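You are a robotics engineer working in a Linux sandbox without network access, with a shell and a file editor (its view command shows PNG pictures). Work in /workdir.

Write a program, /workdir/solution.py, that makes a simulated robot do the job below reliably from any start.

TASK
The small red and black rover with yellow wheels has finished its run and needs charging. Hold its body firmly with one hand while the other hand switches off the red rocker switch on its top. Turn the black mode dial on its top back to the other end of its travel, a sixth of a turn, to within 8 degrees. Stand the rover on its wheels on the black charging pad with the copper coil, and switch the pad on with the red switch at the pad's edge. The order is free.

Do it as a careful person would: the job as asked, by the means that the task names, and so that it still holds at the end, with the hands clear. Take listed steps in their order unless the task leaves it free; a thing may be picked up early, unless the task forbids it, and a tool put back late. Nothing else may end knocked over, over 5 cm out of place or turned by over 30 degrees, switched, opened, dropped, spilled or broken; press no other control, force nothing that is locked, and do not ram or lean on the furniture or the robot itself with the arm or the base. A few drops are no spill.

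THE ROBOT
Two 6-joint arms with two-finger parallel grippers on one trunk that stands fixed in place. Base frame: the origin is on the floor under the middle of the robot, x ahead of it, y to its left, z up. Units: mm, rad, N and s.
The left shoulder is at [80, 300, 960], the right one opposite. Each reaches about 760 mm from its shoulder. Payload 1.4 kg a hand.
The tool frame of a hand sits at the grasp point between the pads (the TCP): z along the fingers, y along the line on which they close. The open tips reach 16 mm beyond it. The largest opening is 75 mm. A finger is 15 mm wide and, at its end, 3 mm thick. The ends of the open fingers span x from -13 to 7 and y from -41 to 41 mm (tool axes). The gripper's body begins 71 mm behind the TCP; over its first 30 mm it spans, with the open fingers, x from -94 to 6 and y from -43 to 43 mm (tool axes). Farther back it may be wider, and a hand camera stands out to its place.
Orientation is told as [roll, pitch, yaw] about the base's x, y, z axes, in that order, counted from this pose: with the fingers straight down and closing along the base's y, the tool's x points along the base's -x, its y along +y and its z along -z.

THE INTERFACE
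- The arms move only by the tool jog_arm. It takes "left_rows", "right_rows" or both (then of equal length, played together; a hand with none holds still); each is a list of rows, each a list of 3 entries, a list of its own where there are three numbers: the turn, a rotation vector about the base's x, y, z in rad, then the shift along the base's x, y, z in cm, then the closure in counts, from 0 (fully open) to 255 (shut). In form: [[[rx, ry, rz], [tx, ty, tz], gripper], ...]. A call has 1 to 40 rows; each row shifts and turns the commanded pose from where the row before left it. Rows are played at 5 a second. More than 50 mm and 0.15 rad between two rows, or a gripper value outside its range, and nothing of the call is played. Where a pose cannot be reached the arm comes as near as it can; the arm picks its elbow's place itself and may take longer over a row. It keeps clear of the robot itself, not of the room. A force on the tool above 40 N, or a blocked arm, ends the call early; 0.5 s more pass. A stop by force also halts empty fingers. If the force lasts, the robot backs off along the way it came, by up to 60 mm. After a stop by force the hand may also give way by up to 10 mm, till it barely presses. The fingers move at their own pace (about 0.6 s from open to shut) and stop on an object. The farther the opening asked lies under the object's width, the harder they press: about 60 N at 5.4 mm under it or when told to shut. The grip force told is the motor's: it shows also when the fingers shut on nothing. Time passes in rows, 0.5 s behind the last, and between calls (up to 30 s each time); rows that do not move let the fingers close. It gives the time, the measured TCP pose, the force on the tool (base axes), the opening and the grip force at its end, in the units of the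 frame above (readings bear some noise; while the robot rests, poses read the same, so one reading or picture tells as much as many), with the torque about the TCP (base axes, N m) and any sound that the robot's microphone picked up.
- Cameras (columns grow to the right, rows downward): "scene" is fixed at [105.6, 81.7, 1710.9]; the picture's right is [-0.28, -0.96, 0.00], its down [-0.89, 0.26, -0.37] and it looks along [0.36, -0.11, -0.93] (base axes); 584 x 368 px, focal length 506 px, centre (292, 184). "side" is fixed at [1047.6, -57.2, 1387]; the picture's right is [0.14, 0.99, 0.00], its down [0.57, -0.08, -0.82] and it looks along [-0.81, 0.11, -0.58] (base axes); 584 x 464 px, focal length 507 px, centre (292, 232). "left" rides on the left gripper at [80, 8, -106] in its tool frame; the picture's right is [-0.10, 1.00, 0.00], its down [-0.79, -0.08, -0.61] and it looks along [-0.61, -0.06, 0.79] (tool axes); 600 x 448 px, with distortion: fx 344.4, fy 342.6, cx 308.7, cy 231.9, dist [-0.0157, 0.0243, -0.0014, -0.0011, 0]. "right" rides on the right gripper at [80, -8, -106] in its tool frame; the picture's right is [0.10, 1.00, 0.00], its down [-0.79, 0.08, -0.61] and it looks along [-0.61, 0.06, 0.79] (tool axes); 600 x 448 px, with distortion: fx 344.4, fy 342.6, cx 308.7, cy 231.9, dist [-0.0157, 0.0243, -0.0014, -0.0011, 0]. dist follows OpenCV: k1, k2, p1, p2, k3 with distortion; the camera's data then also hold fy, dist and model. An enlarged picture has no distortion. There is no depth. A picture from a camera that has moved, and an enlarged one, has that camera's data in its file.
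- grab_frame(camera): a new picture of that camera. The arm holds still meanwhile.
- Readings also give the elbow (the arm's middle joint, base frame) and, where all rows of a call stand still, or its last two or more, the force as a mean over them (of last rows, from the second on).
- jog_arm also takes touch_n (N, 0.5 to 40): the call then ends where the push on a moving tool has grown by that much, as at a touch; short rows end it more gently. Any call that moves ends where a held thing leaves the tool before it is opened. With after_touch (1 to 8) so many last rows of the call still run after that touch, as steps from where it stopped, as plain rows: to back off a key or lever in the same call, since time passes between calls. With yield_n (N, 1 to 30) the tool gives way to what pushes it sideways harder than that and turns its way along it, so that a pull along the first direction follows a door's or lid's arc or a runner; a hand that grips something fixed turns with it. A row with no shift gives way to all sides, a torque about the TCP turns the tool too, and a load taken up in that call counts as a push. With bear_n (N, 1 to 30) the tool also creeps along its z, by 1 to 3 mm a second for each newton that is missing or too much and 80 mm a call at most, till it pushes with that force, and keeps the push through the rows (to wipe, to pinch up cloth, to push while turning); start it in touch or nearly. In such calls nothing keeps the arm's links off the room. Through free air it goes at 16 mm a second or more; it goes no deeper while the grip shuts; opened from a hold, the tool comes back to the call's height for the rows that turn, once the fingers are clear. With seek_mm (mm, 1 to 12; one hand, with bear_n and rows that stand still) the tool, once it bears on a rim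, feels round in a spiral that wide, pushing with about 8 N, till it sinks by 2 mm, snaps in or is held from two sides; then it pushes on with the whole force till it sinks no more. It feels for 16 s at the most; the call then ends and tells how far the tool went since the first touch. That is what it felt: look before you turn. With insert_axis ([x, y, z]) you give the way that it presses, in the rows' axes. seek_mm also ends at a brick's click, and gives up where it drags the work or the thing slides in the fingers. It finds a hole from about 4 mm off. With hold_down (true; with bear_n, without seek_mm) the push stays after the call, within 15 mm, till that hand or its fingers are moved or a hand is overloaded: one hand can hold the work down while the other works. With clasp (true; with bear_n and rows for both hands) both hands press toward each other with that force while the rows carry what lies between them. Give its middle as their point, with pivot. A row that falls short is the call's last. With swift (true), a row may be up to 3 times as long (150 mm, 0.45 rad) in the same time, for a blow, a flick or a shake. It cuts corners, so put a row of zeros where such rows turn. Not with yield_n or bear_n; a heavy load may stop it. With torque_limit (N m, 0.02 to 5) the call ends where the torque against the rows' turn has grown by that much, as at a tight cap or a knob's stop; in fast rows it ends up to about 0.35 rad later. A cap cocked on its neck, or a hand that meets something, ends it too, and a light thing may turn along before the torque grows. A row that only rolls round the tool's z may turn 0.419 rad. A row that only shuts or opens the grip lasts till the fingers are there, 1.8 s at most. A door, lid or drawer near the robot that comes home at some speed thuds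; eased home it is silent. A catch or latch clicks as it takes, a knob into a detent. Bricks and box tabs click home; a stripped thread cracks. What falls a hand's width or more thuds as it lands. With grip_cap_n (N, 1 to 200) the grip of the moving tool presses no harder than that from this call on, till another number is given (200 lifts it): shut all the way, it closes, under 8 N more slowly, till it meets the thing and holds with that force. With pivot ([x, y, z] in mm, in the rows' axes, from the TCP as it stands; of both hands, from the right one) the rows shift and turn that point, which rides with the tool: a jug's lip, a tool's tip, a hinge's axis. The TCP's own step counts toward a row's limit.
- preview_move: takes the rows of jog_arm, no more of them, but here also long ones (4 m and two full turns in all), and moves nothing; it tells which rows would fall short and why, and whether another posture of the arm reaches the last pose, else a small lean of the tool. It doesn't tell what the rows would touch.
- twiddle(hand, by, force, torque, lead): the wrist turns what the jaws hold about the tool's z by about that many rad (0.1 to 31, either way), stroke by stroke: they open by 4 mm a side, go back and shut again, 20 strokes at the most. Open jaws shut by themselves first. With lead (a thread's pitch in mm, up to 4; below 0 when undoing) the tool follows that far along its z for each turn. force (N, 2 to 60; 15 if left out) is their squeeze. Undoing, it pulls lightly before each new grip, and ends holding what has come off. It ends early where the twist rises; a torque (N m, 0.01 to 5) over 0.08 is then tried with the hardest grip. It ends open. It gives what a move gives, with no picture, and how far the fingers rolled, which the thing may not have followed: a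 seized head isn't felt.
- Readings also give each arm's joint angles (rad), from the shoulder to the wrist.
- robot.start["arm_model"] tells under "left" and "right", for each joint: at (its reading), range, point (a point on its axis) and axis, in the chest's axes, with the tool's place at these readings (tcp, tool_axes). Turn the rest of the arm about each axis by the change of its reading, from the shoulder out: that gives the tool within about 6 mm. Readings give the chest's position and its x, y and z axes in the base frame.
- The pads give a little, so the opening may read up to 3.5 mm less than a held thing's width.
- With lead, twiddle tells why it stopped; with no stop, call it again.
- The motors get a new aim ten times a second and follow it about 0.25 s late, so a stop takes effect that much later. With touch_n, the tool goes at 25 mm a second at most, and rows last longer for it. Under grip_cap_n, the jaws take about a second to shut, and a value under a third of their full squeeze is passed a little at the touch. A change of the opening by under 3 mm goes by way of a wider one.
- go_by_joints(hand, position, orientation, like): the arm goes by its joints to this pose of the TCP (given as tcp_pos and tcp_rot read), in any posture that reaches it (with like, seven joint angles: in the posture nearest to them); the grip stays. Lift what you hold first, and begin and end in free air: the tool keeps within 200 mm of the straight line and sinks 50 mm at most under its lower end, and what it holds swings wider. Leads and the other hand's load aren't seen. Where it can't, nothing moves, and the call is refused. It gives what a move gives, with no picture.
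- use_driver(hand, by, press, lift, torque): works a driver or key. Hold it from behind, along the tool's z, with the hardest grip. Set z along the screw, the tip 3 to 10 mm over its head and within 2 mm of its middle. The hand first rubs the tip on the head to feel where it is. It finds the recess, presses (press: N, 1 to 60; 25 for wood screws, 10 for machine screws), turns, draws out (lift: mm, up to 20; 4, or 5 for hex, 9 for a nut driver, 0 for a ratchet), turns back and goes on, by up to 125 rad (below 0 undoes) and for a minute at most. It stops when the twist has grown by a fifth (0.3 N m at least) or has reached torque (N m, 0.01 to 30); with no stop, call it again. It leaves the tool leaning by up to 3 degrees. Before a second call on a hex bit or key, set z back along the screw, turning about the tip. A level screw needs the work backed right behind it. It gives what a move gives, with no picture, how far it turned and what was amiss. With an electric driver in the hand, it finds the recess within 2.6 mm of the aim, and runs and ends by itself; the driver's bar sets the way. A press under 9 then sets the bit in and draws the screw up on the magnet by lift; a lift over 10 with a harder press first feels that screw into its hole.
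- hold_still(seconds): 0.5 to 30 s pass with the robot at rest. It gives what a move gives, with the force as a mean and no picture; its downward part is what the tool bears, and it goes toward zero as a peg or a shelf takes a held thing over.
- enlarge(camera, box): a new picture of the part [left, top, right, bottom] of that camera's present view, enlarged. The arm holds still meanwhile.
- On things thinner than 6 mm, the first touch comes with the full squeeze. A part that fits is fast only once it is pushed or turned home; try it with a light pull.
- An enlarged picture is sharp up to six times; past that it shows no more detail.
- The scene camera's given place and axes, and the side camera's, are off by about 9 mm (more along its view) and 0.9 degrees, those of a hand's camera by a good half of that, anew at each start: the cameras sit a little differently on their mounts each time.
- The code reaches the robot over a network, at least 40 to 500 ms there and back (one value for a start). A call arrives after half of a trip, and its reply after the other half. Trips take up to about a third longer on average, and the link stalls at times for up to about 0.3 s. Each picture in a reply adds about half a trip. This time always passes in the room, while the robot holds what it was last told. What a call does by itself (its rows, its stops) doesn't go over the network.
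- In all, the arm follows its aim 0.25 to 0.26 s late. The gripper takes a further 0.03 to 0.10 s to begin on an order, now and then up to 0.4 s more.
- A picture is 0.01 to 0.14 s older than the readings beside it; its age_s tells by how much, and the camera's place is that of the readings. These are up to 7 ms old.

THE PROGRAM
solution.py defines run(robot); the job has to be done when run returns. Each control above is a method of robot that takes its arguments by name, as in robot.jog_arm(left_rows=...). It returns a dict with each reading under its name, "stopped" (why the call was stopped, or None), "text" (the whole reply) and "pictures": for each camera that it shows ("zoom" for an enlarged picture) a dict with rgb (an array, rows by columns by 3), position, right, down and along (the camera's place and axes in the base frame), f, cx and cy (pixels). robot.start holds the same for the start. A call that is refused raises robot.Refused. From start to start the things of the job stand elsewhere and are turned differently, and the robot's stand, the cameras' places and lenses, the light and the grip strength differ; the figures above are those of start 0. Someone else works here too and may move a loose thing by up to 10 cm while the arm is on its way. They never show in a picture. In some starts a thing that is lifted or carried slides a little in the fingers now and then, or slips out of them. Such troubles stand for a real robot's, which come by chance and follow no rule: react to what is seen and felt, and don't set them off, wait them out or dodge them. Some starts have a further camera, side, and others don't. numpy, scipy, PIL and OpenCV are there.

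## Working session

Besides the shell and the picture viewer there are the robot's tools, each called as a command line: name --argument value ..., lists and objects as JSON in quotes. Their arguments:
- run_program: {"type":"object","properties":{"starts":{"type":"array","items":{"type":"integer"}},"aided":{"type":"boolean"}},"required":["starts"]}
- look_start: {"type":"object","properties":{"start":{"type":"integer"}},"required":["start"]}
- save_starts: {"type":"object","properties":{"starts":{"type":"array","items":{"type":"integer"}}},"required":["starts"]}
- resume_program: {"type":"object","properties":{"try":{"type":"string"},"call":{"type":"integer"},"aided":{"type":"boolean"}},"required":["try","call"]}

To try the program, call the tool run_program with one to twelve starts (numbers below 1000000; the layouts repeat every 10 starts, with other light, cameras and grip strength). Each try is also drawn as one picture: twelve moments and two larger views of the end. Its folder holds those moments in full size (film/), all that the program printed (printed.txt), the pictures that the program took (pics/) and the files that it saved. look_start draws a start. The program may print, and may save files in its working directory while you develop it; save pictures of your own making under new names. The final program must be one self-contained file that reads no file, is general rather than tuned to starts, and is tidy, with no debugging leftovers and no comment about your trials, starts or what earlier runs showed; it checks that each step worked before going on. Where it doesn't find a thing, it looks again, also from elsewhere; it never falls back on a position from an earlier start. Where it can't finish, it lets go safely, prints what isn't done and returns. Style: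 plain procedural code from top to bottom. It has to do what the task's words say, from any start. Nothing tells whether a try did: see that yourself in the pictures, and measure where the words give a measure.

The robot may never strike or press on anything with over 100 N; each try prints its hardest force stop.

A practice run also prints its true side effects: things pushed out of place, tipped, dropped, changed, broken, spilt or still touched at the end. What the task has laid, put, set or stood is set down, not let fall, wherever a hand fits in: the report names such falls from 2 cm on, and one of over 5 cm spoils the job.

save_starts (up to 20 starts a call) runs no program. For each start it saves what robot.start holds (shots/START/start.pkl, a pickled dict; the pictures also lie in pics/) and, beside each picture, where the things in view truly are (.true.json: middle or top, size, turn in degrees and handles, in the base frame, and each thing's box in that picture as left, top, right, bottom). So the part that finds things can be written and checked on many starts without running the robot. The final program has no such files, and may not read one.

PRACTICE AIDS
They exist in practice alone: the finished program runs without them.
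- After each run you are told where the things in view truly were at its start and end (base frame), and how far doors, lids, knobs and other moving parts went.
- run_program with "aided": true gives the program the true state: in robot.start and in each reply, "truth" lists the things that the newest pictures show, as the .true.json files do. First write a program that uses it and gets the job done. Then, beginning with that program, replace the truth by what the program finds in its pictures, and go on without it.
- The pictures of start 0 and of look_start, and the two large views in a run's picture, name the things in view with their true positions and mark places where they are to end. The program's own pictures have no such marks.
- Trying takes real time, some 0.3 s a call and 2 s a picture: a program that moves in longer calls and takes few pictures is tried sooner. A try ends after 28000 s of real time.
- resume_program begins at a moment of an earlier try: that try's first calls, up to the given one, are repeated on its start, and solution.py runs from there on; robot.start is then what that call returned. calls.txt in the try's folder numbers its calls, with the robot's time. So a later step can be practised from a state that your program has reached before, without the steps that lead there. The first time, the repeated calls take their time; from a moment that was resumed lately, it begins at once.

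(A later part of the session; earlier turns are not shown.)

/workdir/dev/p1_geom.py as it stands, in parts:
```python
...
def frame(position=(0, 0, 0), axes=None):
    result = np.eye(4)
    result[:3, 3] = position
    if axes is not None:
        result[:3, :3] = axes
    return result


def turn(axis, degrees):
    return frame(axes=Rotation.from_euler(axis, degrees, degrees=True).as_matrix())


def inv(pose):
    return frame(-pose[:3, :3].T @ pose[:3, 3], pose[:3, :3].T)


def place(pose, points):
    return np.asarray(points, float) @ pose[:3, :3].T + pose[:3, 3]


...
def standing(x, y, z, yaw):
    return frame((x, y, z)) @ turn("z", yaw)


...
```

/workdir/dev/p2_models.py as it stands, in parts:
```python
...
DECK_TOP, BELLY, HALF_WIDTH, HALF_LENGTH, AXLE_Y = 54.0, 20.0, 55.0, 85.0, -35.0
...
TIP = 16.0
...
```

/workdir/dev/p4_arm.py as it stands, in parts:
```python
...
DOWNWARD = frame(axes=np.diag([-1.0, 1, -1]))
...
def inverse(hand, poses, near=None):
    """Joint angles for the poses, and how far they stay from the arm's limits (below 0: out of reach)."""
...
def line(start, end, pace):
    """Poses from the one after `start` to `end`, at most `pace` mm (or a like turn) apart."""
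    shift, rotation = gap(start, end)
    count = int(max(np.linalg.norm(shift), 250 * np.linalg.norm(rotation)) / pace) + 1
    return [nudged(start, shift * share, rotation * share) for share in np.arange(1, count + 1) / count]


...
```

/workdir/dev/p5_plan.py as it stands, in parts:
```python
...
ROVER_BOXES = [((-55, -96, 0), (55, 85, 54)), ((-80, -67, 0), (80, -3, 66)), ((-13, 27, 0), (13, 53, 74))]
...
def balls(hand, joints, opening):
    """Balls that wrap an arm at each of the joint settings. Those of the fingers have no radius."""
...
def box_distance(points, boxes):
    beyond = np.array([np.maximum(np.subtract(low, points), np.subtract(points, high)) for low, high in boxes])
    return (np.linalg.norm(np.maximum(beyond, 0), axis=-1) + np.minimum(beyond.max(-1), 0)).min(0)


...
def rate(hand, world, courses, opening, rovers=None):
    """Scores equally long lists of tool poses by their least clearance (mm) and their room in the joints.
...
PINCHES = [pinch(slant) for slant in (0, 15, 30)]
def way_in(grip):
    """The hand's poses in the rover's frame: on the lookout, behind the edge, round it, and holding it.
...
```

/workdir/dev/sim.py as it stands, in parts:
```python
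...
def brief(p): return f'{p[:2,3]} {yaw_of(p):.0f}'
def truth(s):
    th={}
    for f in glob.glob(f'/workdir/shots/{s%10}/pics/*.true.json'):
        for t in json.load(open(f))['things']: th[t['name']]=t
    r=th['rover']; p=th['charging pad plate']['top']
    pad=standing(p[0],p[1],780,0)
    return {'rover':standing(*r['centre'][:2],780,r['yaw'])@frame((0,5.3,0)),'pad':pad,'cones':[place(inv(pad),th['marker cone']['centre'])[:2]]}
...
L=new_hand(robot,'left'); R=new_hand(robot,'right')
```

```bash
cd /workdir/dev; cat dbg.py ecommon.py sim.py t20.py; cat e5.py
```

```text
np.set_printoptions(precision=1, suppress=True, linewidth=200)  # DEBUG
LOG = open("log.txt", "w")  # DEBUG
def log(*a): print(*a, file=LOG, flush=True)  # DEBUG
SHOT = itertools.count()  # DEBUG
def brief(pose): return f"{pose[:3, 3]} {Rotation.from_matrix(pose[:3, :3]).as_euler('xyz', degrees=True)}"  # DEBUG
def draw(view, parts, pose, text):  # DEBUG
    im = view["image"][:, :, ::-1].astype(np.uint8).copy()  # DEBUG
    for u in to_pixels(view, outline(view, parts, pose, MAT)[0]): cv2.circle(im, tuple(np.round(u * 16).astype(int)), 8, (255, 255, 0), -1, cv2.LINE_AA, 4)  # DEBUG
    n = next(SHOT); text = f"{n} {text}"; log("  shot", text, brief(pose))  # DEBUG
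    cv2.putText(im, text, (4, 18), 0, .55, (0, 0, 0), 4); cv2.putText(im, text, (4, 18), 0, .55, (0, 255, 255), 1)  # DEBUG
    cv2.imwrite(f"dbg_{n:02d}.jpg", im)  # DEBUG
def spy(robot, point, text, half=70):  # DEBUG
    u, v = to_pixels(as_view(robot.start["pictures"]["side"]), point)  # DEBUG
    u, v = np.clip(u, half, 584 - half), np.clip(v, half, 464 - half)  # DEBUG
    draw(as_view(robot.enlarge(camera="side", box=[int(u - half), int(v - half * .75), int(u + half), int(v + half * .75)])["pictures"]["zoom"]), [], np.eye(4), text)  # DEBUG
def trace(hand, reply):  # DEBUG
    s = hand["side"]; dq = inverse(hand, hand["aim"], hand["joints"])[0][0] - hand["joints"]  # DEBUG
    log("   ", s[0], hand["pose"][:3, 3], "lag", gap(hand["pose"], hand["aim"])[0], "F", hand["force"], "w", hand["opening"], reply[s + "_gripper_force"], reply["text"].split("chest axes")[1].partition("\n")[2].replace("\n", " "))  # DEBUG
    tools, pivots, axes = forward(hand, hand["joints"][None]); tau = np.c_[np.cross(axes[0], tools[0, :3, 3] - pivots[0]) / 1000, axes[0]] @ np.r_[hand["force"], reply[s + "_moment"]]  # DEBUG
    open("tau.txt", "a").write(" ".join(f"{v:.4f}" for v in np.r_[dq, tau]) + "\n")  # DEBUG
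def true_world(r):
    th={t['name']:t for t in r['truth']}
    v=th['rover']; p=th['charging pad plate']['top']
    return standing(*v['centre'][:2],780,v['yaw'])@frame((0,5.3,0)), standing(p[0],p[1],780,0)
def swing(robot,hand,target,**kw):
    q,room=inverse(hand,target); q=q[0]; log('swing',q.round(2).tolist(),room[0])
    n=int(np.abs(q-hand['joints']).max()/.07)+1
    follow(robot,hand,np.linspace(hand['joints'],q,n+1)[1:],**kw)
def park(robot,hand):
    glide(robot,hand,[nudged(hand['pose'],(0,0,max(0,960-hand['pose'][2,3]))),standing(300,560*hand['sign'],960,45*hand['sign'])@DOWNWARD],30)
def calibrate(robot,hand):
    a=as_view(robot.start['pictures'][hand['side']]); b=as_view(robot.grab_frame(camera=hand['side'])['pictures'][hand['side']])
    b['image']=np.maximum(a['image'],b['image'])
    P,sh=find_fingers(b,hand['pose'],hand['opening']); hand['eye']=inv(P)@b['pose']
    draw(b,fingers(75,FINGER[:3]),P,f'fingers {sh:.2f}')
def hand_view(robot,hand):
    v=as_view(robot.grab_frame(camera=hand['side'])['pictures'][hand['side']])
    v['pose']=hand['pose']@hand['eye']; v['screens']=[(gripper(hand['opening'],3),hand['pose'])]
    return v
def look(robot,hand,parts,guess,blur=10,txt=''):
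    v=hand_view(robot,hand); P,sh=fit(v,parts,guess,(20,6),blur); draw(v,parts,P,f'{txt} {sh:.2f}'); return P
def hitch(hand,rover):
    tip=place(rover,(0,72,54)); out=(tip-hand['pivots'][0])*(1,1,0)
    tilt=np.radians(np.clip((np.linalg.norm(out)-440)*.21,0,50))
    return nudged(standing(*tip,yaw_of(rover))@DOWNWARD,(0,0,0),np.cross(unit(out),(0,0,1))*tilt)@frame((0,0,-TIP))
def rolled(angle,dist): return frame((0,AXLE_Y,0))@turn('z',angle)@frame((0,-AXLE_Y-dist,0))
def tr(robot):
    r=robot.grab_frame(camera='side'); t=[t for t in r['truth'] if t['name']=='rover'][0]
    log('  TRUE',place(standing(*t['centre'],t['yaw']),(0,5.3,0)),t['yaw'],t.get('tilt'))
import sys
for f in ('p1_geom','p2_models','p3_vision','p4_arm','p5_plan'): exec(open(f'/workdir/dev/{f}.py').read())
import json,glob,pickle,time,types
from base import loadpic
np.set_printoptions(precision=1,suppress=True,linewidth=190)
def log(*a): print(*a)
def brief(p): return f'{p[:2,3]} {yaw_of(p):.0f}'
def truth(s):
    th={}
    for f in glob.glob(f'/workdir/shots/{s%10}/pics/*.true.json'):
        for t in json.load(open(f))['things']: th[t['name']]=t
    r=th['rover']; p=th['charging pad plate']['top']
    pad=standing(p[0],p[1],780,0)
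    return {'rover':standing(*r['centre'][:2],780,r['yaw'])@frame((0,5.3,0)),'pad':pad,'cones':[place(inv(pad),th['marker cone']['centre'])[:2]]}
robot=types.SimpleNamespace(start=pickle.load(open('/workdir/shots/0/start.pkl','rb')))
L=new_hand(robot,'left'); R=new_hand(robot,'right')
from sim import *
def log(*a): print(*a)
def brief(p): return f'{p[:2,3]} {yaw_of(p):.0f}'
for s in range(10):
    w=truth(s); t=time.time(); ends=berths(L,w)
    print(s,brief(w['rover']),'ends',[(round(a),round(yaw_of(b))) for a,b in ends],'direct',rate_pinches(L,w,[w['rover']],ends)[0])
    try: plan_nudge(L,w,ends)
    except Trouble as e: print(e)
    print('   ',round(time.time()-t,1))
def run(robot):
    rng=np.random.default_rng(0)
    L=new_hand(robot,'left')
    for base in (nudged(frame((540,250,950))@DOWNWARD,(0,0,0),(0,-.5,0)), standing(620,70,920,30)@way_in(PINCHES[2])[1]):
        swing(robot,L,base); E=[]
        for k in range(12):
            T=nudged(base,rng.uniform(-25,25,3),rng.uniform(-.04,.04,3)); e=[]
            glide(robot,L,[T],8)
            for i in range(4):
                e.append(gap(L['pose'],T)[0])
                if i<3: learn_sag(L); glide(robot,L,[T],1.5)
            E.append(e)
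        E=np.array(E); print(np.sqrt((E**2).mean(0)).tolist().__repr__()[:0],np.sqrt((E**2).mean(0)).ravel(),np.linalg.norm(E,axis=2).max(0))
```

View /workdir/start0/pics/000_side.png

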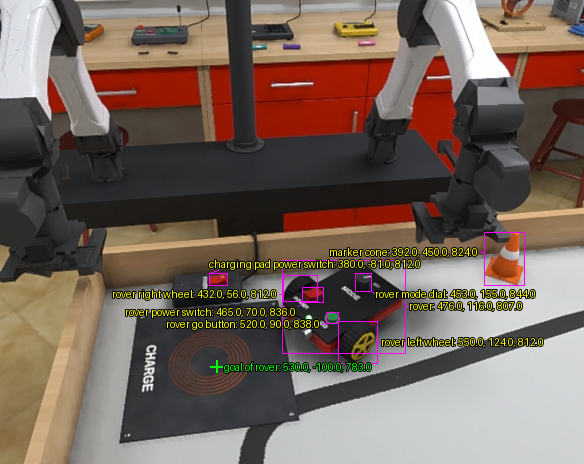

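View /workdir/start0/pics/000_scene.png

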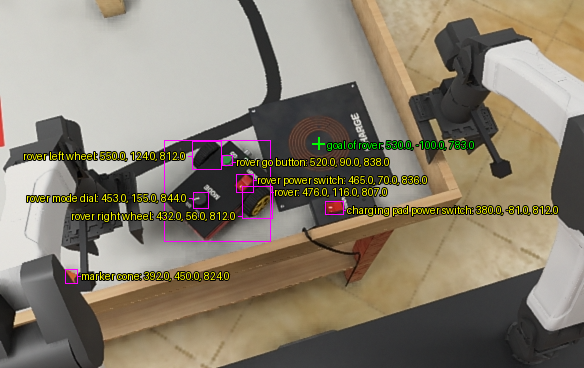

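```bash
cd /workdir/dev; cat t11.py; cat t12.py; cat e2.py e4.py; cat viz.py; ls ../runs; python3 -c "
import json,glob
for f in glob.glob('/workdir/shots/0/pics/*scene*.true.json'):
    print(json.dumps(json.load(open(f)))[:3000])"
```

```text
from viz import *
from base import pose as rp
from scipy.optimize import least_squares
from scipy.ndimage import map_coordinates
# silhouette points per picture: subpixel row crossings of the finger outline where the background is bright
data=[]
for s in range(60):
    d=pickle.load(open(f'../shots/{s}/start.pkl','rb'))
    for h in('left','right'):
        v=as_view(d['pictures'][h]); T=frame(*rp(d,h)); w=d[h+'_grip_width']
        P,sh=fit(v,fingers(w),T,(6,.6),7)
        data.append([v,T,w,P,s,h])
def model(p,w):
    xp0,xm0,i0,o0,s1,m1,o1,m2,o2,xp2,i2,zt=p
    secs=[(0,xp0,xm0,i0,o0),(3,6,-9+(xm0+6),0,o0+(o1-o0)*3/s1+.2),(s1,6+(xp2-6)*s1/55,m1,i2*s1/55,o1),(55,xp2,m2,i2,o2)]
    parts=[]
    for side in(-1,1):
        for ss in(secs[:3],secs[2:]):
            parts.append(solid([(x,side*(w/2+y),zt-b) for b,xp,xm,i,o in ss for x in(xp,xm) for y in(i,o)],BLACK))
    return parts
p=np.array([5.5,-6,0,2.5,26,-32,8,-61,21,6,0.5,16.])
def meas(v,m,P):
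    pts,N,S=outline(v,m,P,MAT); own=place(inv(P),pts); k=(own[:,2]>-36)
    pts,N,S=pts[k],N[k],S[k]; px=to_pixels(v,pts)
    im=cv2.GaussianBlur(v['image'],(0,0),.7)
    wh,cl=edge_candidates(im,px,N,S,7,1.)
    j=cl.argmax(1); i=np.arange(len(j)); ok=cl[i,j]>.6
    return (px+wh[i,j][:,None]*N)[ok]
def sil_dist(v,m,P,pts):
    D=[]
    for part in m:
        u=to_pixels(v,place(P,part['points'])); eq=ConvexHull(u).equations
        D.append((pts@eq[:,:2].T+eq[:,2]).max(1))
    return np.min(D,0)
use=data[:120:2][:20]+data[1:120:2][:20]
for it in range(3):
    obs=[meas(v,model(p,w),P) for v,T,w,P,s,h in use]
    def res(x):
        m=model(np.r_[x[:11],16],75.); out=[]
        for k,(v,T,w,P,s,h) in enumerate(use):
            e=x[11+6*k:17+6*k]; C=v['pose']
            Pk=nudged(frame(C[:3,3]),T[:3,:3]@e[:3],T[:3,:3]@e[3:]/100)@frame(-C[:3,3])@T
            out+= [sil_dist(v,m,Pk,obs[k][::3])*.6,e[:3]/4,e[3:]/.8]
        out.append((x[:11]-[5.5,-6,0,2.5,26,-32,8,-61,21,6,0.5])/[1,1,.3,.5,5,8,3,12,6,1.,.7])
        return np.concatenate(out)
    x0=np.r_[p[:11],np.concatenate([np.r_[(inv(T)@P)[:3,3],0,0,0] for v,T,w,P,s,h in use])] if it==0 else x
    from scipy.sparse import lil_matrix
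    n=len(res(x0)); Sp=lil_matrix((n,len(x0))); Sp[:,:11]=1; r=0
    for k in range(len(use)):
        L=len(obs[k][::3])+6; Sp[r:r+L,11+6*k:17+6*k]=1; r+=L
    sol=least_squares(res,x0,jac_sparsity=Sp,loss='soft_l1',f_scale=.7,max_nfev=25,diff_step=None,x_scale=1.)
    x=sol.x; p=np.r_[x[:11],16]; E=x[11:].reshape(-1,6)
    for k,u in enumerate(use):
        C=u[0]['pose'];T=u[1];e=E[k]; u[3]=nudged(frame(C[:3,3]),T[:3,:3]@e[:3],T[:3,:3]@e[3:]/100)@frame(-C[:3,3])@T
    print(p,sol.cost,np.median(np.abs(sol.fun))/.6,E.mean(0),E.std(0),flush=True)
O=np.array([(inv(u[1])@u[3])[:3,3] for u in use]); print(O.mean(0),O.std(0))
ims=[]
for u in (use[3],use[4]):
    im=draw(u[0],[(model(p,75),u[3],(255,255,0))],2); ims.append(im[320:800,120:1200])
mont(ims,1)
from viz import *
from base import pose as rp
acc=[];t=time.time()
for s in range(60):
    d=pickle.load(open(f'../shots/{s}/start.pkl','rb'))
    for h in('left','right'):
        v=as_view(d['pictures'][h]); T=frame(*rp(d,h))
        P,sh=find_fingers(v,T,d[h+'_grip_width'])
        E=inv(T)@P; acc.append(np.r_[E[:3,3],np.degrees(Rotation.from_matrix(E[:3,:3]).as_rotvec()),sh*10])
        if sh<.6: print(s,h,acc[-1])
acc=np.array(acc); print(acc.mean(0),acc.std(0),(time.time()-t)/120); print(acc[:10])
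def run(robot):
    L=new_hand(robot,'left'); R=new_hand(robot,'right')
    rover,pad=true_world(robot.start)
    park(robot,L); calibrate(robot,L)
    pre=pinch(31,-40,75,20)
    swing(robot,L,nudged(rover@pre,(0,0,100)))
    glide(robot,L,[rover@pre],15); settle(robot,L,rover@pre,3)
    rover=look(robot,L,ROVER_ON,rover,14,'pre')
    pre=pinch(31,-22,42,20)
    glide(robot,L,[rover@pre],8); settle(robot,L,rover@pre)
    rover=look(robot,L,ROVER_ON,rover,6,'low')
    spy(robot,rover[:3,3]+(0,60,30),'low')
    glide(robot,L,[rover@pre,rover@pinch(31,30,41,20)],5); settle(robot,L,rover@pinch(31,30,41,20),2,1)
    rover=look(robot,L,ROVER_ON,rover,4,'in')
    spy(robot,rover[:3,3]+(0,60,30),'in')
    G=pinch(31,30,37,0)
    glide(robot,L,[rover@tipped(10)@G],4,36)
    follow(robot,L,[L['joints']]*3,0)
    settle(robot,L,rover@tipped(10)@G,2,2)
    held=look(robot,L,ROVER_ON,L['pose']@inv(G),4,'held'); log('grasp',brief(inv(held)@L['pose']@inv(G)))
    spy(robot,rover[:3,3]+(0,60,30),'held')
    up=nudged(rover@tipped(6)@G,(0,0,15))
    glide(robot,L,[up],4); settle(robot,L,up,2,8)
    held=look(robot,L,ROVER_ON,L['pose']@inv(G),4,'lifted'); log('grasp',brief(inv(held)@L['pose']@inv(G)))
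    spy(robot,rover[:3,3]+(0,60,30),'lifted')
    r=robot.grab_frame(camera='side'); log([t for t in r['truth'] if t['name']=='rover'])
def run(robot):
    import pickle
    global FRICTION
    FRICTION=np.zeros(6)+1e-9
    rng=np.random.default_rng(0); D=[]
    L=new_hand(robot,'left')
    for base in (nudged(frame((560,250,930))@DOWNWARD,(0,0,0),(0,-.5,0)), standing(620,70,880,30)@way_in(PINCHES[2])[1]):
        swing(robot,L,base); q0=L['joints'].copy()
        for k in range(45):
            size,n=[(.08,6),(.04,6),(.04,1)][k%3]
            qa=inverse(L,L['aim'],L['joints'])[0][0]; qm=L['joints'].copy()
            q=np.clip(qa+rng.uniform(-size,size,6),q0-.09,q0+.09)
            follow(robot,L,np.linspace(qa,q,n+1)[1:])
            D.append(np.r_[n,qa-qm,q-qa,L['joints']-qm,q-L['joints']])
    pickle.dump(np.array(D),open('D.pkl','wb'))
exec(open('/workdir/dev/p1_geom.py').read()); exec(open('/workdir/dev/p2_models.py').read()); exec(open('/workdir/dev/p3_vision.py').read())
import json,glob,pickle,time
from base import loadpic
np.set_printoptions(precision=1,suppress=True,linewidth=170)
def truth(s):
    th={}
    for f in glob.glob(f'/workdir/shots/{s%10}/pics/*.true.json'):
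        for t in json.load(open(f))['things']: th[t['name']]=t
    r=th['rover']; p=th['charging pad plate']['top']
    return standing(*r['centre'][:2],780,r['yaw'])@frame((0,5.3,0)), standing(p[0],p[1],780,0), np.array(th['marker cone']['centre'])
def draw(view,items,k=1,txt=''):
    im=cv2.resize(view['image'][:,:,::-1].astype(np.uint8),None,fx=k,fy=k,interpolation=cv2.INTER_CUBIC)
    for parts,pose,col in items:
        P,N,S=outline(view,parts,pose,MAT)
        for u in to_pixels(view,P): cv2.circle(im,tuple(np.round(((u+.5)*k-.5)*16).astype(int)),10,col,-1,cv2.LINE_AA,4)
    cv2.putText(im,txt,(4,18),0,.55,(0,0,0),4); cv2.putText(im,txt,(4,18),0,.55,(0,255,255),1)
    return im
def mont(ims,cols,out='/workdir/dev/m.png'):
    H=max(i.shape[0] for i in ims); W=max(i.shape[1] for i in ims)
    M=np.zeros((H*((len(ims)+cols-1)//cols),W*cols,3),np.uint8)
    for k,i in enumerate(ims): M[k//cols*H:k//cols*H+i.shape[0],k%cols*W:k%cols*W+i.shape[1]]=i
    cv2.imwrite(out,M)
def err(a,b):
    d,r=gap(b,a); return f'{d} {np.degrees(r)}'
002_start0
003_start6
004_start6
005_start7
006_start0
006_start1
006_start11
006_start2
006_start23
006_start3
006_start4
006_start5
006_start6
006_start7
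006_start8
006_start9
009_start8
010_start8
011_start1
012_start1
012_start23
012_start8
013_start1
013_start8
{"time_s": 0.0, "things": [{"name": "rover", "centre": [476.0, 116.0, 807.0], "size": [110.0, 181.0, 54.0], "yaw": 30.0, "tilt": 0, "foot_top_z": [780.0, 834.0], "box": [164, 140, 270, 241]}, {"name": "rover power switch", "centre": [465.0, 70.0, 836.0], "handles": [[469.0, 62.0, 844.0], [459.0, 79.0, 840.0]], "moves": "turns", "axis": [-0.86, -0.5, 0.0], "pivot": [465.0, 69.0, 834.0], "now": 12.0, "shut_open": [-12.0, 12.0], "box": [236, 174, 253, 192]}, {"name": "rover mode dial", "centre": [453.0, 155.0, 844.0], "handles": [[453.0, 155.0, 846.0]], "moves": "turns", "axis": [0.0, 0.0, -1.0], "pivot": [453.0, 155.0, 834.0], "now": 60.0, "shut_open": [0.0, 60.0], "box": [193, 192, 208, 208]}, {"name": "charging pad plate", "top": [530.0, -100.0, 783.0], "size": [220.0, 220.0], "yaw": 0.0}, {"name": "charging pad power switch", "centre": [380.0, -81.0, 812.0], "handles": [[380.0, -91.0, 816.0], [380.0, -72.0, 820.0]], "moves": "turns", "axis": [-1.0, 0.0, 0.0], "pivot": [380.0, -80.0, 810.0], "now": -12.0, "shut_open": [-12.0, 12.0], "box": [325, 201, 343, 214]}, {"name": "marker cone", "centre": [392.0, 450.0, 824.0], "size": [60.0, 60.0, 89.0], "yaw": 51.0, "tilt": 0, "foot_top_z": [780.0, 869.0], "box": [65, 269, 77, 283]}, {"name": "rover left wheel", "centre": [550.0, 124.0, 812.0], "moves": "turns", "axis": [0.86, 0.5, 0.0], "pivot": [548.0, 123.0, 812.0], "now": 0.0, "shut_open": [0.0, 360.0], "box": [192, 141, 221, 169]}, {"name": "rover go button", "centre": [520.0, 90.0, 838.0], "handles": [[520.0, 90.0, 842.0]], "moves": "slides", "axis": [0.0, 0.0, -1.0], "now": -0.0, "shut_open": [0.0, 3.0], "box": [222, 155, 232, 165]}, {"name": "rover right wheel",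 "centre": [432.0, 56.0, 812.0], "moves": "turns", "axis": [0.86, 0.5, 0.0], "pivot": [434.0, 57.0, 812.0], "now": 0.0, "shut_open": [0.0, 360.0], "box": [242, 186, 272, 218]}]}
```

```bash
cd /workdir/dev; cat > t21.py <<'EOF'
from sim import *
np.set_printoptions(precision=2)
print(L['limits'], L['home'], L['pivots'], L['axes'], L['home_pose'])
for s in (0,2,3,4,6):
    w=truth(s)
    poses=[w['pad']@standing(0,0,3,y) for y in range(-12,37,4)]
    print(s,w['pad'][:2,3],rate(L,w,[p@way_in(PINCHES[0]) for p in poses],75).round())
EOF
python3 t21.py; ls ../runs/013_start1 ../runs/012_start8; cat ../runs/012_start8/printed.txt | tail -20
```

```text
[[-2.58  3.02]
 [-1.54  2.06]
 [ 0.03  3.05]
 [-1.54  1.54]
 [ 0.03  3.11]
 [-2.06  2.06]] [-0.01  0.46  1.63  1.04  1.58 -0.01] [[  59.9  299.9  919.2]
 [  79.9  300.   960.1]
 [ 198.3  300.6 1196.1]
 [ 440.6  301.8 1126.2]
 [ 480.6  302.1 1052.5]
 [ 441.3  302.  1016.9]] [[ 0.    0.   -1.  ]
 [-0.01  1.    0.  ]
 [-0.01  1.    0.  ]
 [-0.01  1.    0.  ]
 [ 1.    0.01  0.01]
 [-0.01 -0.01  1.  ]] [[ -1.     0.     0.01 398.  ]
 [  0.     1.     0.01 302.8 ]
 [ -0.01   0.01  -1.   885.7 ]
 [  0.     0.     0.     1.  ]]
0 [ 530. -100.] [-260. -260. -260.   21.   36.   52.   63.   48.   34.   20.    7.   -4.  -13.]
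2 [ 580. -100.] [-260. -260. -260. -260. -260.   38.   63.   48.   34.   20.    7.   -4.  -13.]
3 [ 530. -200.] [-260. -260. -260. -260.   10.   73.   63.   48.   34.   20.    7.   -4.  -13.]
4 [ 580. -150.] [-260. -260. -260. -260. -260. -260.   52.   48.   34.   20.    7.   -4.  -13.]
6 [ 530. -150.] [-260. -260. -260. -260.   55.   71.   63.   48.   34.   20.    7.   -4.  -13.]
../runs/012_start8:
D.pkl
calls.txt
film
film.png
log.txt
pics
printed.txt
solution.py
tau.txt

../runs/013_start1:
calls.txt
film
film.png
log.txt
pics
printed.txt
solution.py
tau.txt
```

```bash
cd /workdir/dev; cp p5_plan.py p5_push_old.py; cat > t22.py <<'EOF'
from sim import *
WHEEL=np.array([0,AXLE_Y,32.])
EDGE=np.array([(x, side*(h+o), TIP-b) for b in range(0,56,2) for x in np.linspace(6,-5.8-.93*b,4) for side in(-1,1) for h in (31.5,37.5) for o in (0,2.7+.25*b)])
BODY=[((-55,-96,0),(55,85,54)),((-42,-55,0),(37,-25,66)),((-13,27,0),(13,53,74))]
def wheel_grip(side,yaw,slant,roll,bite=10):
    axes=turn('x',roll)@turn('y',-slant)@turn('z',yaw)@DOWNWARD
    for x in np.arange(67,110,1.):
        g=frame((side*x,AXLE_Y,32))@axes@frame((0,0,bite-TIP))
        if box_distance(place(g,EDGE),BODY).min()>=5: break
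    xs=side*x+0*np.arange(1); u=np.arange(56.5,78,1.)
    loc=place(inv(g),np.c_[side*u,np.full(len(u),AXLE_Y),np.full(len(u),32)]); b=TIP-loc[:,2]
    contact=((b>2)&(loc[:,0]<6)&(loc[:,0]>-5.8-.93*b)).sum()
    return g,x,contact
if __name__=='__main__':
  for side in(-1,1):
    for slant in range(-10,70,10):
        print(side,slant,[(roll,)+wheel_grip(side,0,slant,roll)[1:] for roll in(-40,-20,0,20,40)])
EOF
python3 t22.py | sed 's/np.float64//g; s/np.int64//g'
```

```text
-1 -10 [(-40, (109.0), (0)), (-20, (109.0), (0)), (0, (109.0), (0)), (20, (109.0), (0)), (40, (109.0), (0))]
-1 0 [(-40, (109.0), (0)), (-20, (109.0), (0)), (0, (98.0), (0)), (20, (109.0), (0)), (40, (109.0), (0))]
-1 10 [(-40, (108.0), (0)), (-20, (102.0), (0)), (0, (89.0), (2)), (20, (101.0), (0)), (40, (108.0), (0))]
-1 20 [(-40, (98.0), (0)), (-20, (91.0), (0)), (0, (82.0), (8)), (20, (90.0), (0)), (40, (97.0), (0))]
-1 30 [(-40, (87.0), (2)), (-20, (81.0), (8)), (0, (77.0), (12)), (20, (81.0), (8)), (40, (85.0), (4))]
-1 40 [(-40, (75.0), (14)), (-20, (74.0), (15)), (0, (73.0), (16)), (20, (74.0), (15)), (40, (74.0), (15))]
-1 50 [(-40, (72.0), (16)), (-20, (72.0), (16)), (0, (72.0), (16)), (20, (72.0), (16)), (40, (72.0), (16))]
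-1 60 [(-40, (72.0), (15)), (-20, (72.0), (15)), (0, (72.0), (15)), (20, (72.0), (15)), (40, (72.0), (15))]
1 -10 [(-40, (68.0), (16)), (-20, (68.0), (16)), (0, (68.0), (16)), (20, (68.0), (16)), (40, (68.0), (16))]
1 0 [(-40, (67.0), (17)), (-20, (67.0), (17)), (0, (67.0), (17)), (20, (67.0), (17)), (40, (67.0), (17))]
1 10 [(-40, (74.0), (10)), (-20, (74.0), (10)), (0, (71.0), (13)), (20, (74.0), (10)), (40, (74.0), (10))]
1 20 [(-40, (81.0), (3)), (-20, (81.0), (3)), (0, (75.0), (9)), (20, (81.0), (3)), (40, (81.0), (3))]
1 30 [(-40, (88.0), (0)), (-20, (88.0), (0)), (0, (81.0), (4)), (20, (88.0), (0)), (40, (88.0), (0))]
1 40 [(-40, (93.0), (0)), (-20, (93.0), (0)), (0, (88.0), (0)), (20, (93.0), (0)), (40, (93.0), (0))]
1 50 [(-40, (98.0), (0)), (-20, (98.0), (0)), (0, (98.0), (0)), (20, (98.0), (0)), (40, (98.0), (0))]
1 60 [(-40, (102.0), (0)), (-20, (102.0), (0)), (0, (102.0), (0)), (20, (102.0), (0)), (40, (102.0), (0))]
```

```bash
cd /workdir/dev; cat > t23.py <<'EOF'
from t22 import *
G=[]
for side in(-1,1):
  for yaw in (0,180):
    for slant in range(-60,61,10):
      for roll in range(-45,46,15):
        g,x,c=wheel_grip(side,yaw,slant,roll)
        if c>=8:
            cen,rad=balls(L,inverse(L,frame((400,300,900))@DOWNWARD)[0],75); loc=place(inv(frame((400,300,900))@DOWNWARD),cen[0,:-8]); 
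            P=place(g,loc); d=(np.minimum(box_distance(P,ROVER_BOXES),P[:,2])-rad[:-8])
            d=min(d[rad[:-8]>0].min(),P[:,2].min())
            if d>10: G.append((g,(side,yaw,slant,roll,int(c))))
print(len(G))
def route(w,yaw=6):
    dock=w['pad']@standing(0,195,0,0); berth=w['pad']@standing(0,0,3,yaw)
    return [w['rover']]+line(w['rover'],dock,25)+line(dock,berth,25)
for s in range(10):
    w=truth(s); r=route(w); print('layout',s,brief(w['rover']),len(r))
    for H in(L,R):
        S=rate(H,w,[[p@g] for g,_ in G for p in r],75).reshape(len(G),-1)
        ok=np.cumprod(S>12,1).sum(1); 
        o=sorted(range(len(G)),key=lambda i:(-ok[i],-S[i,:max(ok[i],1)].min()))[:2]
        for i in o: print('  ',H['side'],G[i][1],ok[i],round(S[i,:max(ok[i],1)].min()))
        ok2=np.cumprod(S[:,::-1]>12,1).sum(1); i=ok2.argmax(); print('     back',G[i][1],ok2[i])
EOF
time python3 t23.py
```

```text
58
layout 0 [473.4 120.6] 30 15
   left (-1, 0, 20, 0, 8) 12 15
   left (1, 0, 10, -15, 11) 4 27
     back (-1, 0, 20, 0, 8) 0
   right (-1, 0, 20, 0, 8) 15 15
   right (-1, 0, 30, -15, 9) 0 6
     back (-1, 0, 20, 0, 8) 15
layout 1 [534.3 286.2] 8 17
   left (-1, 0, 20, 0, 8) 14 15
   left (1, 0, 20, 0, 9) 4 52
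     back (-1, 0, 20, 0, 8) 0
   right (-1, 0, 50, 15, 16) 0 -22
   right (-1, 0, 20, 0, 8) 0 -260
     back (-1, 0, 20, 0, 8) 10
layout 2 [513.9 195.2] 12 14
   left (-1, 0, 20, 0, 8) 10 14
   left (-1, 0, 30, 15, 9) 3 16
     back (-1, 0, 20, 0, 8) 0
   right (-1, 0, 30, 15, 9) 3 16
   right (-1, 0, 30, 0, 12) 0 8
     back (-1, 0, 20, 0, 8) 8
layout 3 [587.8  49.3] 2 13
   left (-1, 0, 20, 0, 8) 7 15
   left (-1, 0, 30, 0, 12) 1 15
     back (-1, 0, 20, 0, 8) 0
   right (-1, 0, 20, 0, 8) 13 15
   right (-1, 0, 30, 0, 12) 1 15
     back (-1, 0, 20, 0, 8) 13
layout 4 [508.8  79. ] -20 13
   left (-1, 0, 30, -15, 9) 0 1
   left (-1, 0, 50, 15, 16) 0 -1
     back (-1, 0, 20, 0, 8) 0
   right (-1, 180, 0, 0, 17) 0 0
   right (-1, 0, 50, 15, 16) 0 -1
     back (-1, 0, 20, 0, 8) 11
layout 5 [599.7 175.2] 38 16
   left (-1, 0, 20, 0, 8) 13 15
   left (-1, 0, 30, 0, 12) 4 23
     back (-1, 0, 20, 0, 8) 0
   right (-1, 0, 40, 15, 16) 4 20
   right (-1, 0, 40, 0, 16) 4 16
     back (-1, 0, 20, 0, 8) 11
layout 6 [686.6 116.3] -6 16
   left (-1, 0, 30, 0, 12) 5 21
   left (-1, 0, 30, -15, 9) 5 18
     back (-1, 0, 20, 0, 8) 0
   right (-1, 0, 50, 15, 16) 4 31
   right (-1, 0, 20, 0, 8) 0 -260
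     back (-1, 0, 20, 0, 8) 11
layout 7 [543.6 226. ] -18 17
   left (-1, 0, 20, 0, 8) 13 15
   left (1, 0, 20, 0, 9) 2 44
     back (-1, 0, 20, 0, 8) 0
   right (-1, 0, 20, 0, 8) 0 -260
   right (-1, 0, 30, -15, 9) 0 -260
     back (-1, 0, 20, 0, 8) 12
layout 8 [538.2  54.3] -2 11
   left (-1, 0, 20, 0, 8) 5 15
   left (-1, 0, 30, 0, 12) 1 27
     back (-1, 0, 20, 0, 8) 0
   right (-1, 0, 20, 0, 8) 11 15
   right (-1, 0, 30, 0, 12) 1 27
     back (-1, 0, 20, 0, 8) 11
layout 9 [541.3 145.8] 44 17
   left (-1, 0, 20, 0, 8) 13 15
   left (-1, 180, 30, 0, 14) 4 18
     back (-1, 0, 20, 0, 8) 0
   right (-1, 0, 30, 15, 9) 3 23
   right (-1, 0, 30, 0, 12) 3 18
     back (-1, 0, 20, 0, 8) 16
real	0m3.614s
user	0m3.728s
sys	0m0.084s
```

```bash
cd /workdir/dev; cat > t24.py <<'EOF'
from t22 import *
import t22
def wg(side,yaw,slant,roll,bite=8,c=3):
    axes=turn('x',roll)@turn('y',-slant)@turn('z',yaw)@DOWNWARD
    for x in np.arange(67,110,1.):
        g=frame((side*x,AXLE_Y,32))@axes@frame((0,0,bite-TIP))
        if box_distance(place(g,EDGE),BODY).min()>=c: break
    u=np.arange(56.5,78,1.)
    loc=place(inv(g),np.c_[side*u,np.full(len(u),AXLE_Y),np.full(len(u),32)]); b=TIP-loc[:,2]
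    return g,x,((b>2)&(loc[:,0]<6)&(loc[:,0]>-5.8-.93*b)).sum()
G=[]
T0=frame((400,300,900))@DOWNWARD
cen,rad=balls(L,inverse(L,T0)[0],75); loc=place(inv(T0),cen[0,:-8]); rad=rad[:-8]
for side in(-1,1):
  for yaw in (0,180):
    for slant in range(-60,61,5):
      for roll in range(-40,41,10):
        g,x,c=wg(side,yaw,slant,roll)
        if c>=7:
            P=place(g,loc); d=(np.minimum(box_distance(P,ROVER_BOXES),P[:,2])-rad)
            d=min(d[rad>0].min(),P[:,2].min()+4)
            if d>8: G.append((g,(side,yaw,slant,roll,int(c),round(d))))
if __name__=='__main__':
  print(len(G))
  for side in(-1,1):
    print(side,sorted(set((a[2],a[3]) for _,a in G if a[0]==side and a[1]==0 and a[3]>=0)))
  for s in range(10):
    w=truth(s); print('layout',s,brief(w['rover']))
    for name,p in (('start',w['rover']),('berth',w['pad']@standing(0,0,3,6))):
      out=[]
      for H in(L,R):
        S=rate(H,w,[[p@g] for g,_ in G],75)
        for side in(-1,1):
            i=max((i for i in range(len(G)) if G[i][1][0]==side),key=lambda i:S[i])
            if S[i]>0: out.append(f"{H['side'][0]}{G[i][1][:5]}={S[i]:.0f}")
      print('  ',name,' '.join(out))
EOF
time python3 t24.py
```

```text
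230
-1 [(15, 0), (20, 0), (20, 10), (25, 0), (25, 10), (30, 0), (30, 10), (30, 20), (35, 0), (35, 10), (35, 20), (40, 0), (40, 10), (40, 20), (45, 0), (45, 10), (45, 20), (50, 0), (50, 10), (50, 20), (55, 0), (55, 10), (55, 20)]
1 [(-50, 0), (-45, 0), (-45, 10), (-40, 0), (-40, 10), (-40, 20), (-35, 0), (-35, 10), (-35, 20), (-30, 0), (-30, 10), (-30, 20), (-25, 0), (-25, 10), (-25, 20), (-20, 0), (-20, 10), (-20, 20), (-15, 0), (-15, 10), (-15, 20), (-10, 0), (-10, 10), (-10, 20), (-10, 30), (-5, 0), (-5, 10), (-5, 20), (-5, 30), (0, 0), (0, 10), (0, 20), (0, 30), (5, 0), (5, 10), (5, 20), (5, 30), (10, 0), (10, 10), (10, 20), (10, 30), (15, 0), (15, 10), (15, 20), (20, 0), (20, 10), (25, 0)]
layout 0 [473.4 120.6] 30
   start l(-1, 0, 15, 0, 8)=27 l(1, 0, -10, -30, 17)=116 r(-1, 0, 15, 0, 8)=27
   berth l(-1, 0, 25, -10, 9)=8 r(-1, 0, 15, 0, 8)=29 r(1, 0, 25, 0, 9)=75
layout 1 [534.3 286.2] 8
   start l(-1, 0, 15, 0, 8)=28 l(1, 0, 20, -10, 8)=124
   berth l(-1, 0, 25, -10, 9)=8 r(-1, 0, 15, 0, 8)=29 r(1, 0, 25, 0, 9)=75
layout 2 [513.9 195.2] 12
   start l(-1, 0, 15, 0, 8)=20 l(1, 0, 10, -20, 12)=81 r(-1, 0, 20, 10, 7)=20
   berth r(-1, 0, 15, 0, 8)=29
layout 3 [587.8  49.3] 2
   start l(-1, 0, 15, 0, 8)=49 r(-1, 0, 20, 0, 11)=39
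   berth r(-1, 0, 15, 0, 8)=29 r(1, 0, 20, 0, 11)=86
layout 4 [508.8  79. ] -20
   start l(-1, 0, 30, -20, 10)=7 l(1, 0, 25, 0, 9)=39 r(-1, 180, -5, 0, 17)=1 r(1, 0, 5, 30, 16)=57
   berth r(-1, 0, 15, 0, 8)=29
layout 5 [599.7 175.2] 38
   start l(-1, 0, 20, -10, 7)=90 r(-1, 0, 40, -20, 17)=54
   berth l(-1, 0, 25, -10, 9)=8 r(-1, 0, 15, 0, 8)=29 r(1, 0, 25, 0, 9)=75
layout 6 [686.6 116.3] -6
   start l(-1, 0, 30, -10, 13)=110 r(-1, 0, 50, 20, 17)=100
   berth r(-1, 0, 15, 0, 8)=29 r(1, 0, 20, 10, 8)=77
layout 7 [543.6 226. ] -18
   start l(-1, 0, 15, 0, 8)=28 l(1, 0, 25, 0, 9)=119 r(-1, 180, 0, 30, 17)=16
   berth r(-1, 0, 15, 0, 8)=29 r(1, 0, 20, 10, 8)=77
layout 8 [538.2  54.3] -2
   start l(-1, 0, 15, 0, 8)=36 r(-1, 0, 15, 0, 8)=36
   berth r(-1, 0, 15, 0, 8)=29
layout 9 [541.3 145.8] 44
   start l(-1, 0, 15, 0, 8)=75 l(1, 0, 15, -20, 8)=155 r(-1, 0, 25, 10, 9)=63
   berth r(-1, 0, 15, 0, 8)=29 r(1, 0, 20, 10, 8)=77
real	0m4.641s
user	0m4.789s
sys	0m0.052s
```

```bash
cd /workdir/dev; cat t8.py t9.py t18.py t19.py; python3 - <<'EOF'
import pickle,json,glob
import numpy as np
for s in (0,1,2,13,25,37):
    d=pickle.load(open(f'/workdir/shots/{s}/start.pkl','rb'))
    print(s,d['chest position'],d['pictures']['scene']['position'],d['pictures']['scene']['along'],d['pictures']['scene']['f'],d['pictures']['scene']['rgb'].shape, d['pictures'].get('side',{}).get('position'))
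EOF
```

```text
from viz import *
from base import pose as rp
acc={'left':[],'right':[]}
info=[]
for s in range(60):
    d=pickle.load(open(f'../shots/{s}/start.pkl','rb'))
    th={}
    for f in glob.glob(f'../shots/{s}/pics/*.true.json'):
        for t in json.load(open(f))['things']: th[t['name']]=t
    same=np.allclose(truth(s)[0][:2,3],(standing(*th['rover']['centre'][:2],780,th['rover']['yaw'])@frame((0,5.3,0)))[:2,3]) if 'rover' in th else None
    if not same or 'side' not in d['pictures'] or abs(d['left_tcp_pos'][1]-300)>10 or abs(d['right_tcp_pos'][1]+300)>10: print(s,same,list(d['pictures']),d['left_tcp_pos'],d['left_tcp_rot'],d['right_tcp_pos'])
    for h in('left','right'):
        v=as_view(d['pictures'][h]); T=frame(*rp(d,h)); C=inv(T)@v['pose']; p=d['pictures'][h]
        acc[h].append(np.r_[C[:3,3],100*C[:3,2],p['f'],p['cx'],p['cy'],p['rgb'].shape[:2],d[h+'_grip_width']])
for h in acc: print(h,np.mean(acc[h],0),np.std(acc[h],0))
v=as_view(loadpic('../runs/004_start6/pics/028_left.png'))
a=cv2.resize(v['image'][180:400,30:240,::-1],None,fx=4,fy=4,interpolation=cv2.INTER_CUBIC); b=cv2.resize(v['image'][180:400,370:580,::-1],None,fx=4,fy=4,interpolation=cv2.INTER_CUBIC)
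cv2.imwrite('m.png',255*np.clip(np.hstack([a,b])/255,0,1)**.6)
from viz import *
from base import pose as rp
from scipy.optimize import least_squares
v=as_view(loadpic('../runs/004_start6/pics/028_left.png'))
d=pickle.load(open('../shots/6/start.pkl','rb')); C=inv(frame(*rp(d,'left')))@as_view(d['pictures']['left'])['pose']
pts={'A':((714,102),(66,47)),'B':((690,100),(90,40)),'C':((741,180),(63,135)),'D':((562,270),(208,205)),'E':((115,682),(590,525)),'F':((412,672),(320,605))}
px={k:np.array([(np.array(a)+.5)/4-.5+(30,180),(np.array(b)+.5)/4-.5+(370,180)]) for k,(a,b) in pts.items()}
def res(x):
    v['pose']=nudged(C,x[:3],x[3:6]); r=[x[3:6]/.009]
    P=x[6:].reshape(-1,3)
    r.append((P[0]-[6,37.45,16])*10)
    for p,k in zip(P,px): r.append((to_pixels(v,np.array([p*[1,-1,1],p]))-px[k]).ravel()/.5)
    return np.concatenate(r)
s=least_squares(res,np.r_[np.zeros(6),np.tile([6,38,0],6)])
print(s.x[:3],np.degrees(s.x[3:6]),s.cost); print(s.x[6:].reshape(-1,3)-[0,37.45,0])
res(s.x)
for u,sg in(((np.array([737,760])+.5)/4-.5+(30,180),-1),((np.array([145,750])+.5)/4-.5+(370,180),1)):
    for y in(37.5,38.5,40):
        r=to_rays(v,u);o=v['pose'][:3,3]; print(y,o+r*(sg*y-o[1])/r[1])
from sim import *
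ims=[]
for s in list(range(10))+[11,23]:
    w=truth(s)
    v=as_view(loadpic(sorted(glob.glob(f'../runs/006_start{s}/pics/*_scene.png'))[-1]))
    b=search(v,PAD_OFF,standing(550,50,780,0),3,400,range(-16,17,8),4.)
    z=as_view(loadpic(sorted(glob.glob(f'../runs/006_start{s}/pics/*zoom.png'))[1]))
    P,sh=fit(z,PAD_OFF,b[0][1],(20,2))
    a=search(v,ROVER_ON,standing(550,50,780,0),55,400,range(0,360,8))
    z=as_view(loadpic(sorted(glob.glob(f'../runs/006_start{s}/pics/*zoom.png'))[0]))
    Q,sh=fit(z,ROVER_ON,a[0][1],(20,2))
    d,r=gap(inv(w['pad'])@w['rover'],inv(P)@Q)
    print(s,[c-w['cones'][0] for c in find_cones(v,P)],'rel rover',d,np.degrees(r),'z',P[2,3].round(),Q[2,3].round(),'tilt',tilt_of(P).round(1))
    ims.append(v['image'][:,:,::-1].astype(np.uint8))
cv2.imwrite('m.png',np.vstack([np.hstack(ims[k:k+3]) for k in(0,3,6)]))
from sim import *
for s in range(60):
    d=pickle.load(open(f'../shots/{s}/start.pkl','rb')); w=truth(s); out=[]
    for cam in('scene','left','side'):
        v=as_view(d['pictures'][cam]); c=place(w['pad'],(*w['cones'][0],20))
        f=find_cones(v,w['pad'])
        out.append(f"{cam} {'in ' if in_sight(v,c[None])[0] else 'OUT'} {[(x-w['cones'][0]).round().astype(int).tolist() for x in f]}")
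    if s<20 or 'OUT' in out[0] or any('], [' in o for o in out): print(s,out)
0 [-0.1, -0.1, 960.1] [ 105.6   81.7 1710.9] [ 0.3554 -0.1052 -0.9288] 505.5 (368, 584, 3) [1047.6  -57.2 1387. ]
1 [0.0, 0.0, 959.9] [ 326.4  -44.  1861.8] [ 0.0647  0.0971 -0.9932] 340.4 (368, 584, 3) [1034.7 -370.6 1416. ]
2 [-0.1, 0.1, 960.1] [ 261.7 -131.5 1771.1] [ 0.1601  0.1864 -0.9693] 396.5 (368, 584, 3) [ 785.5  593.4 1411.3]
13 [0.1, -0.0, 960.1] [ 253.4   12.1 1797.8] [ 0.1677 -0.0388 -0.9851] 505.5 (368, 584, 3) [ 651.6  466.6 1603.8]
25 [-0.1, 0.1, 959.9] [ 466.7 -168.  1844.4] [-0.101   0.1953 -0.9755] 505.5 (368, 584, 3) [ 524.4  542.  1665.1]
37 [0.1, -0.0, 960.0] [  64.8  -46.3 1795. ] [ 0.3656  0.0472 -0.9296] 475.2 (368, 584, 3) [ 828.1  595.1 1451.3]
```

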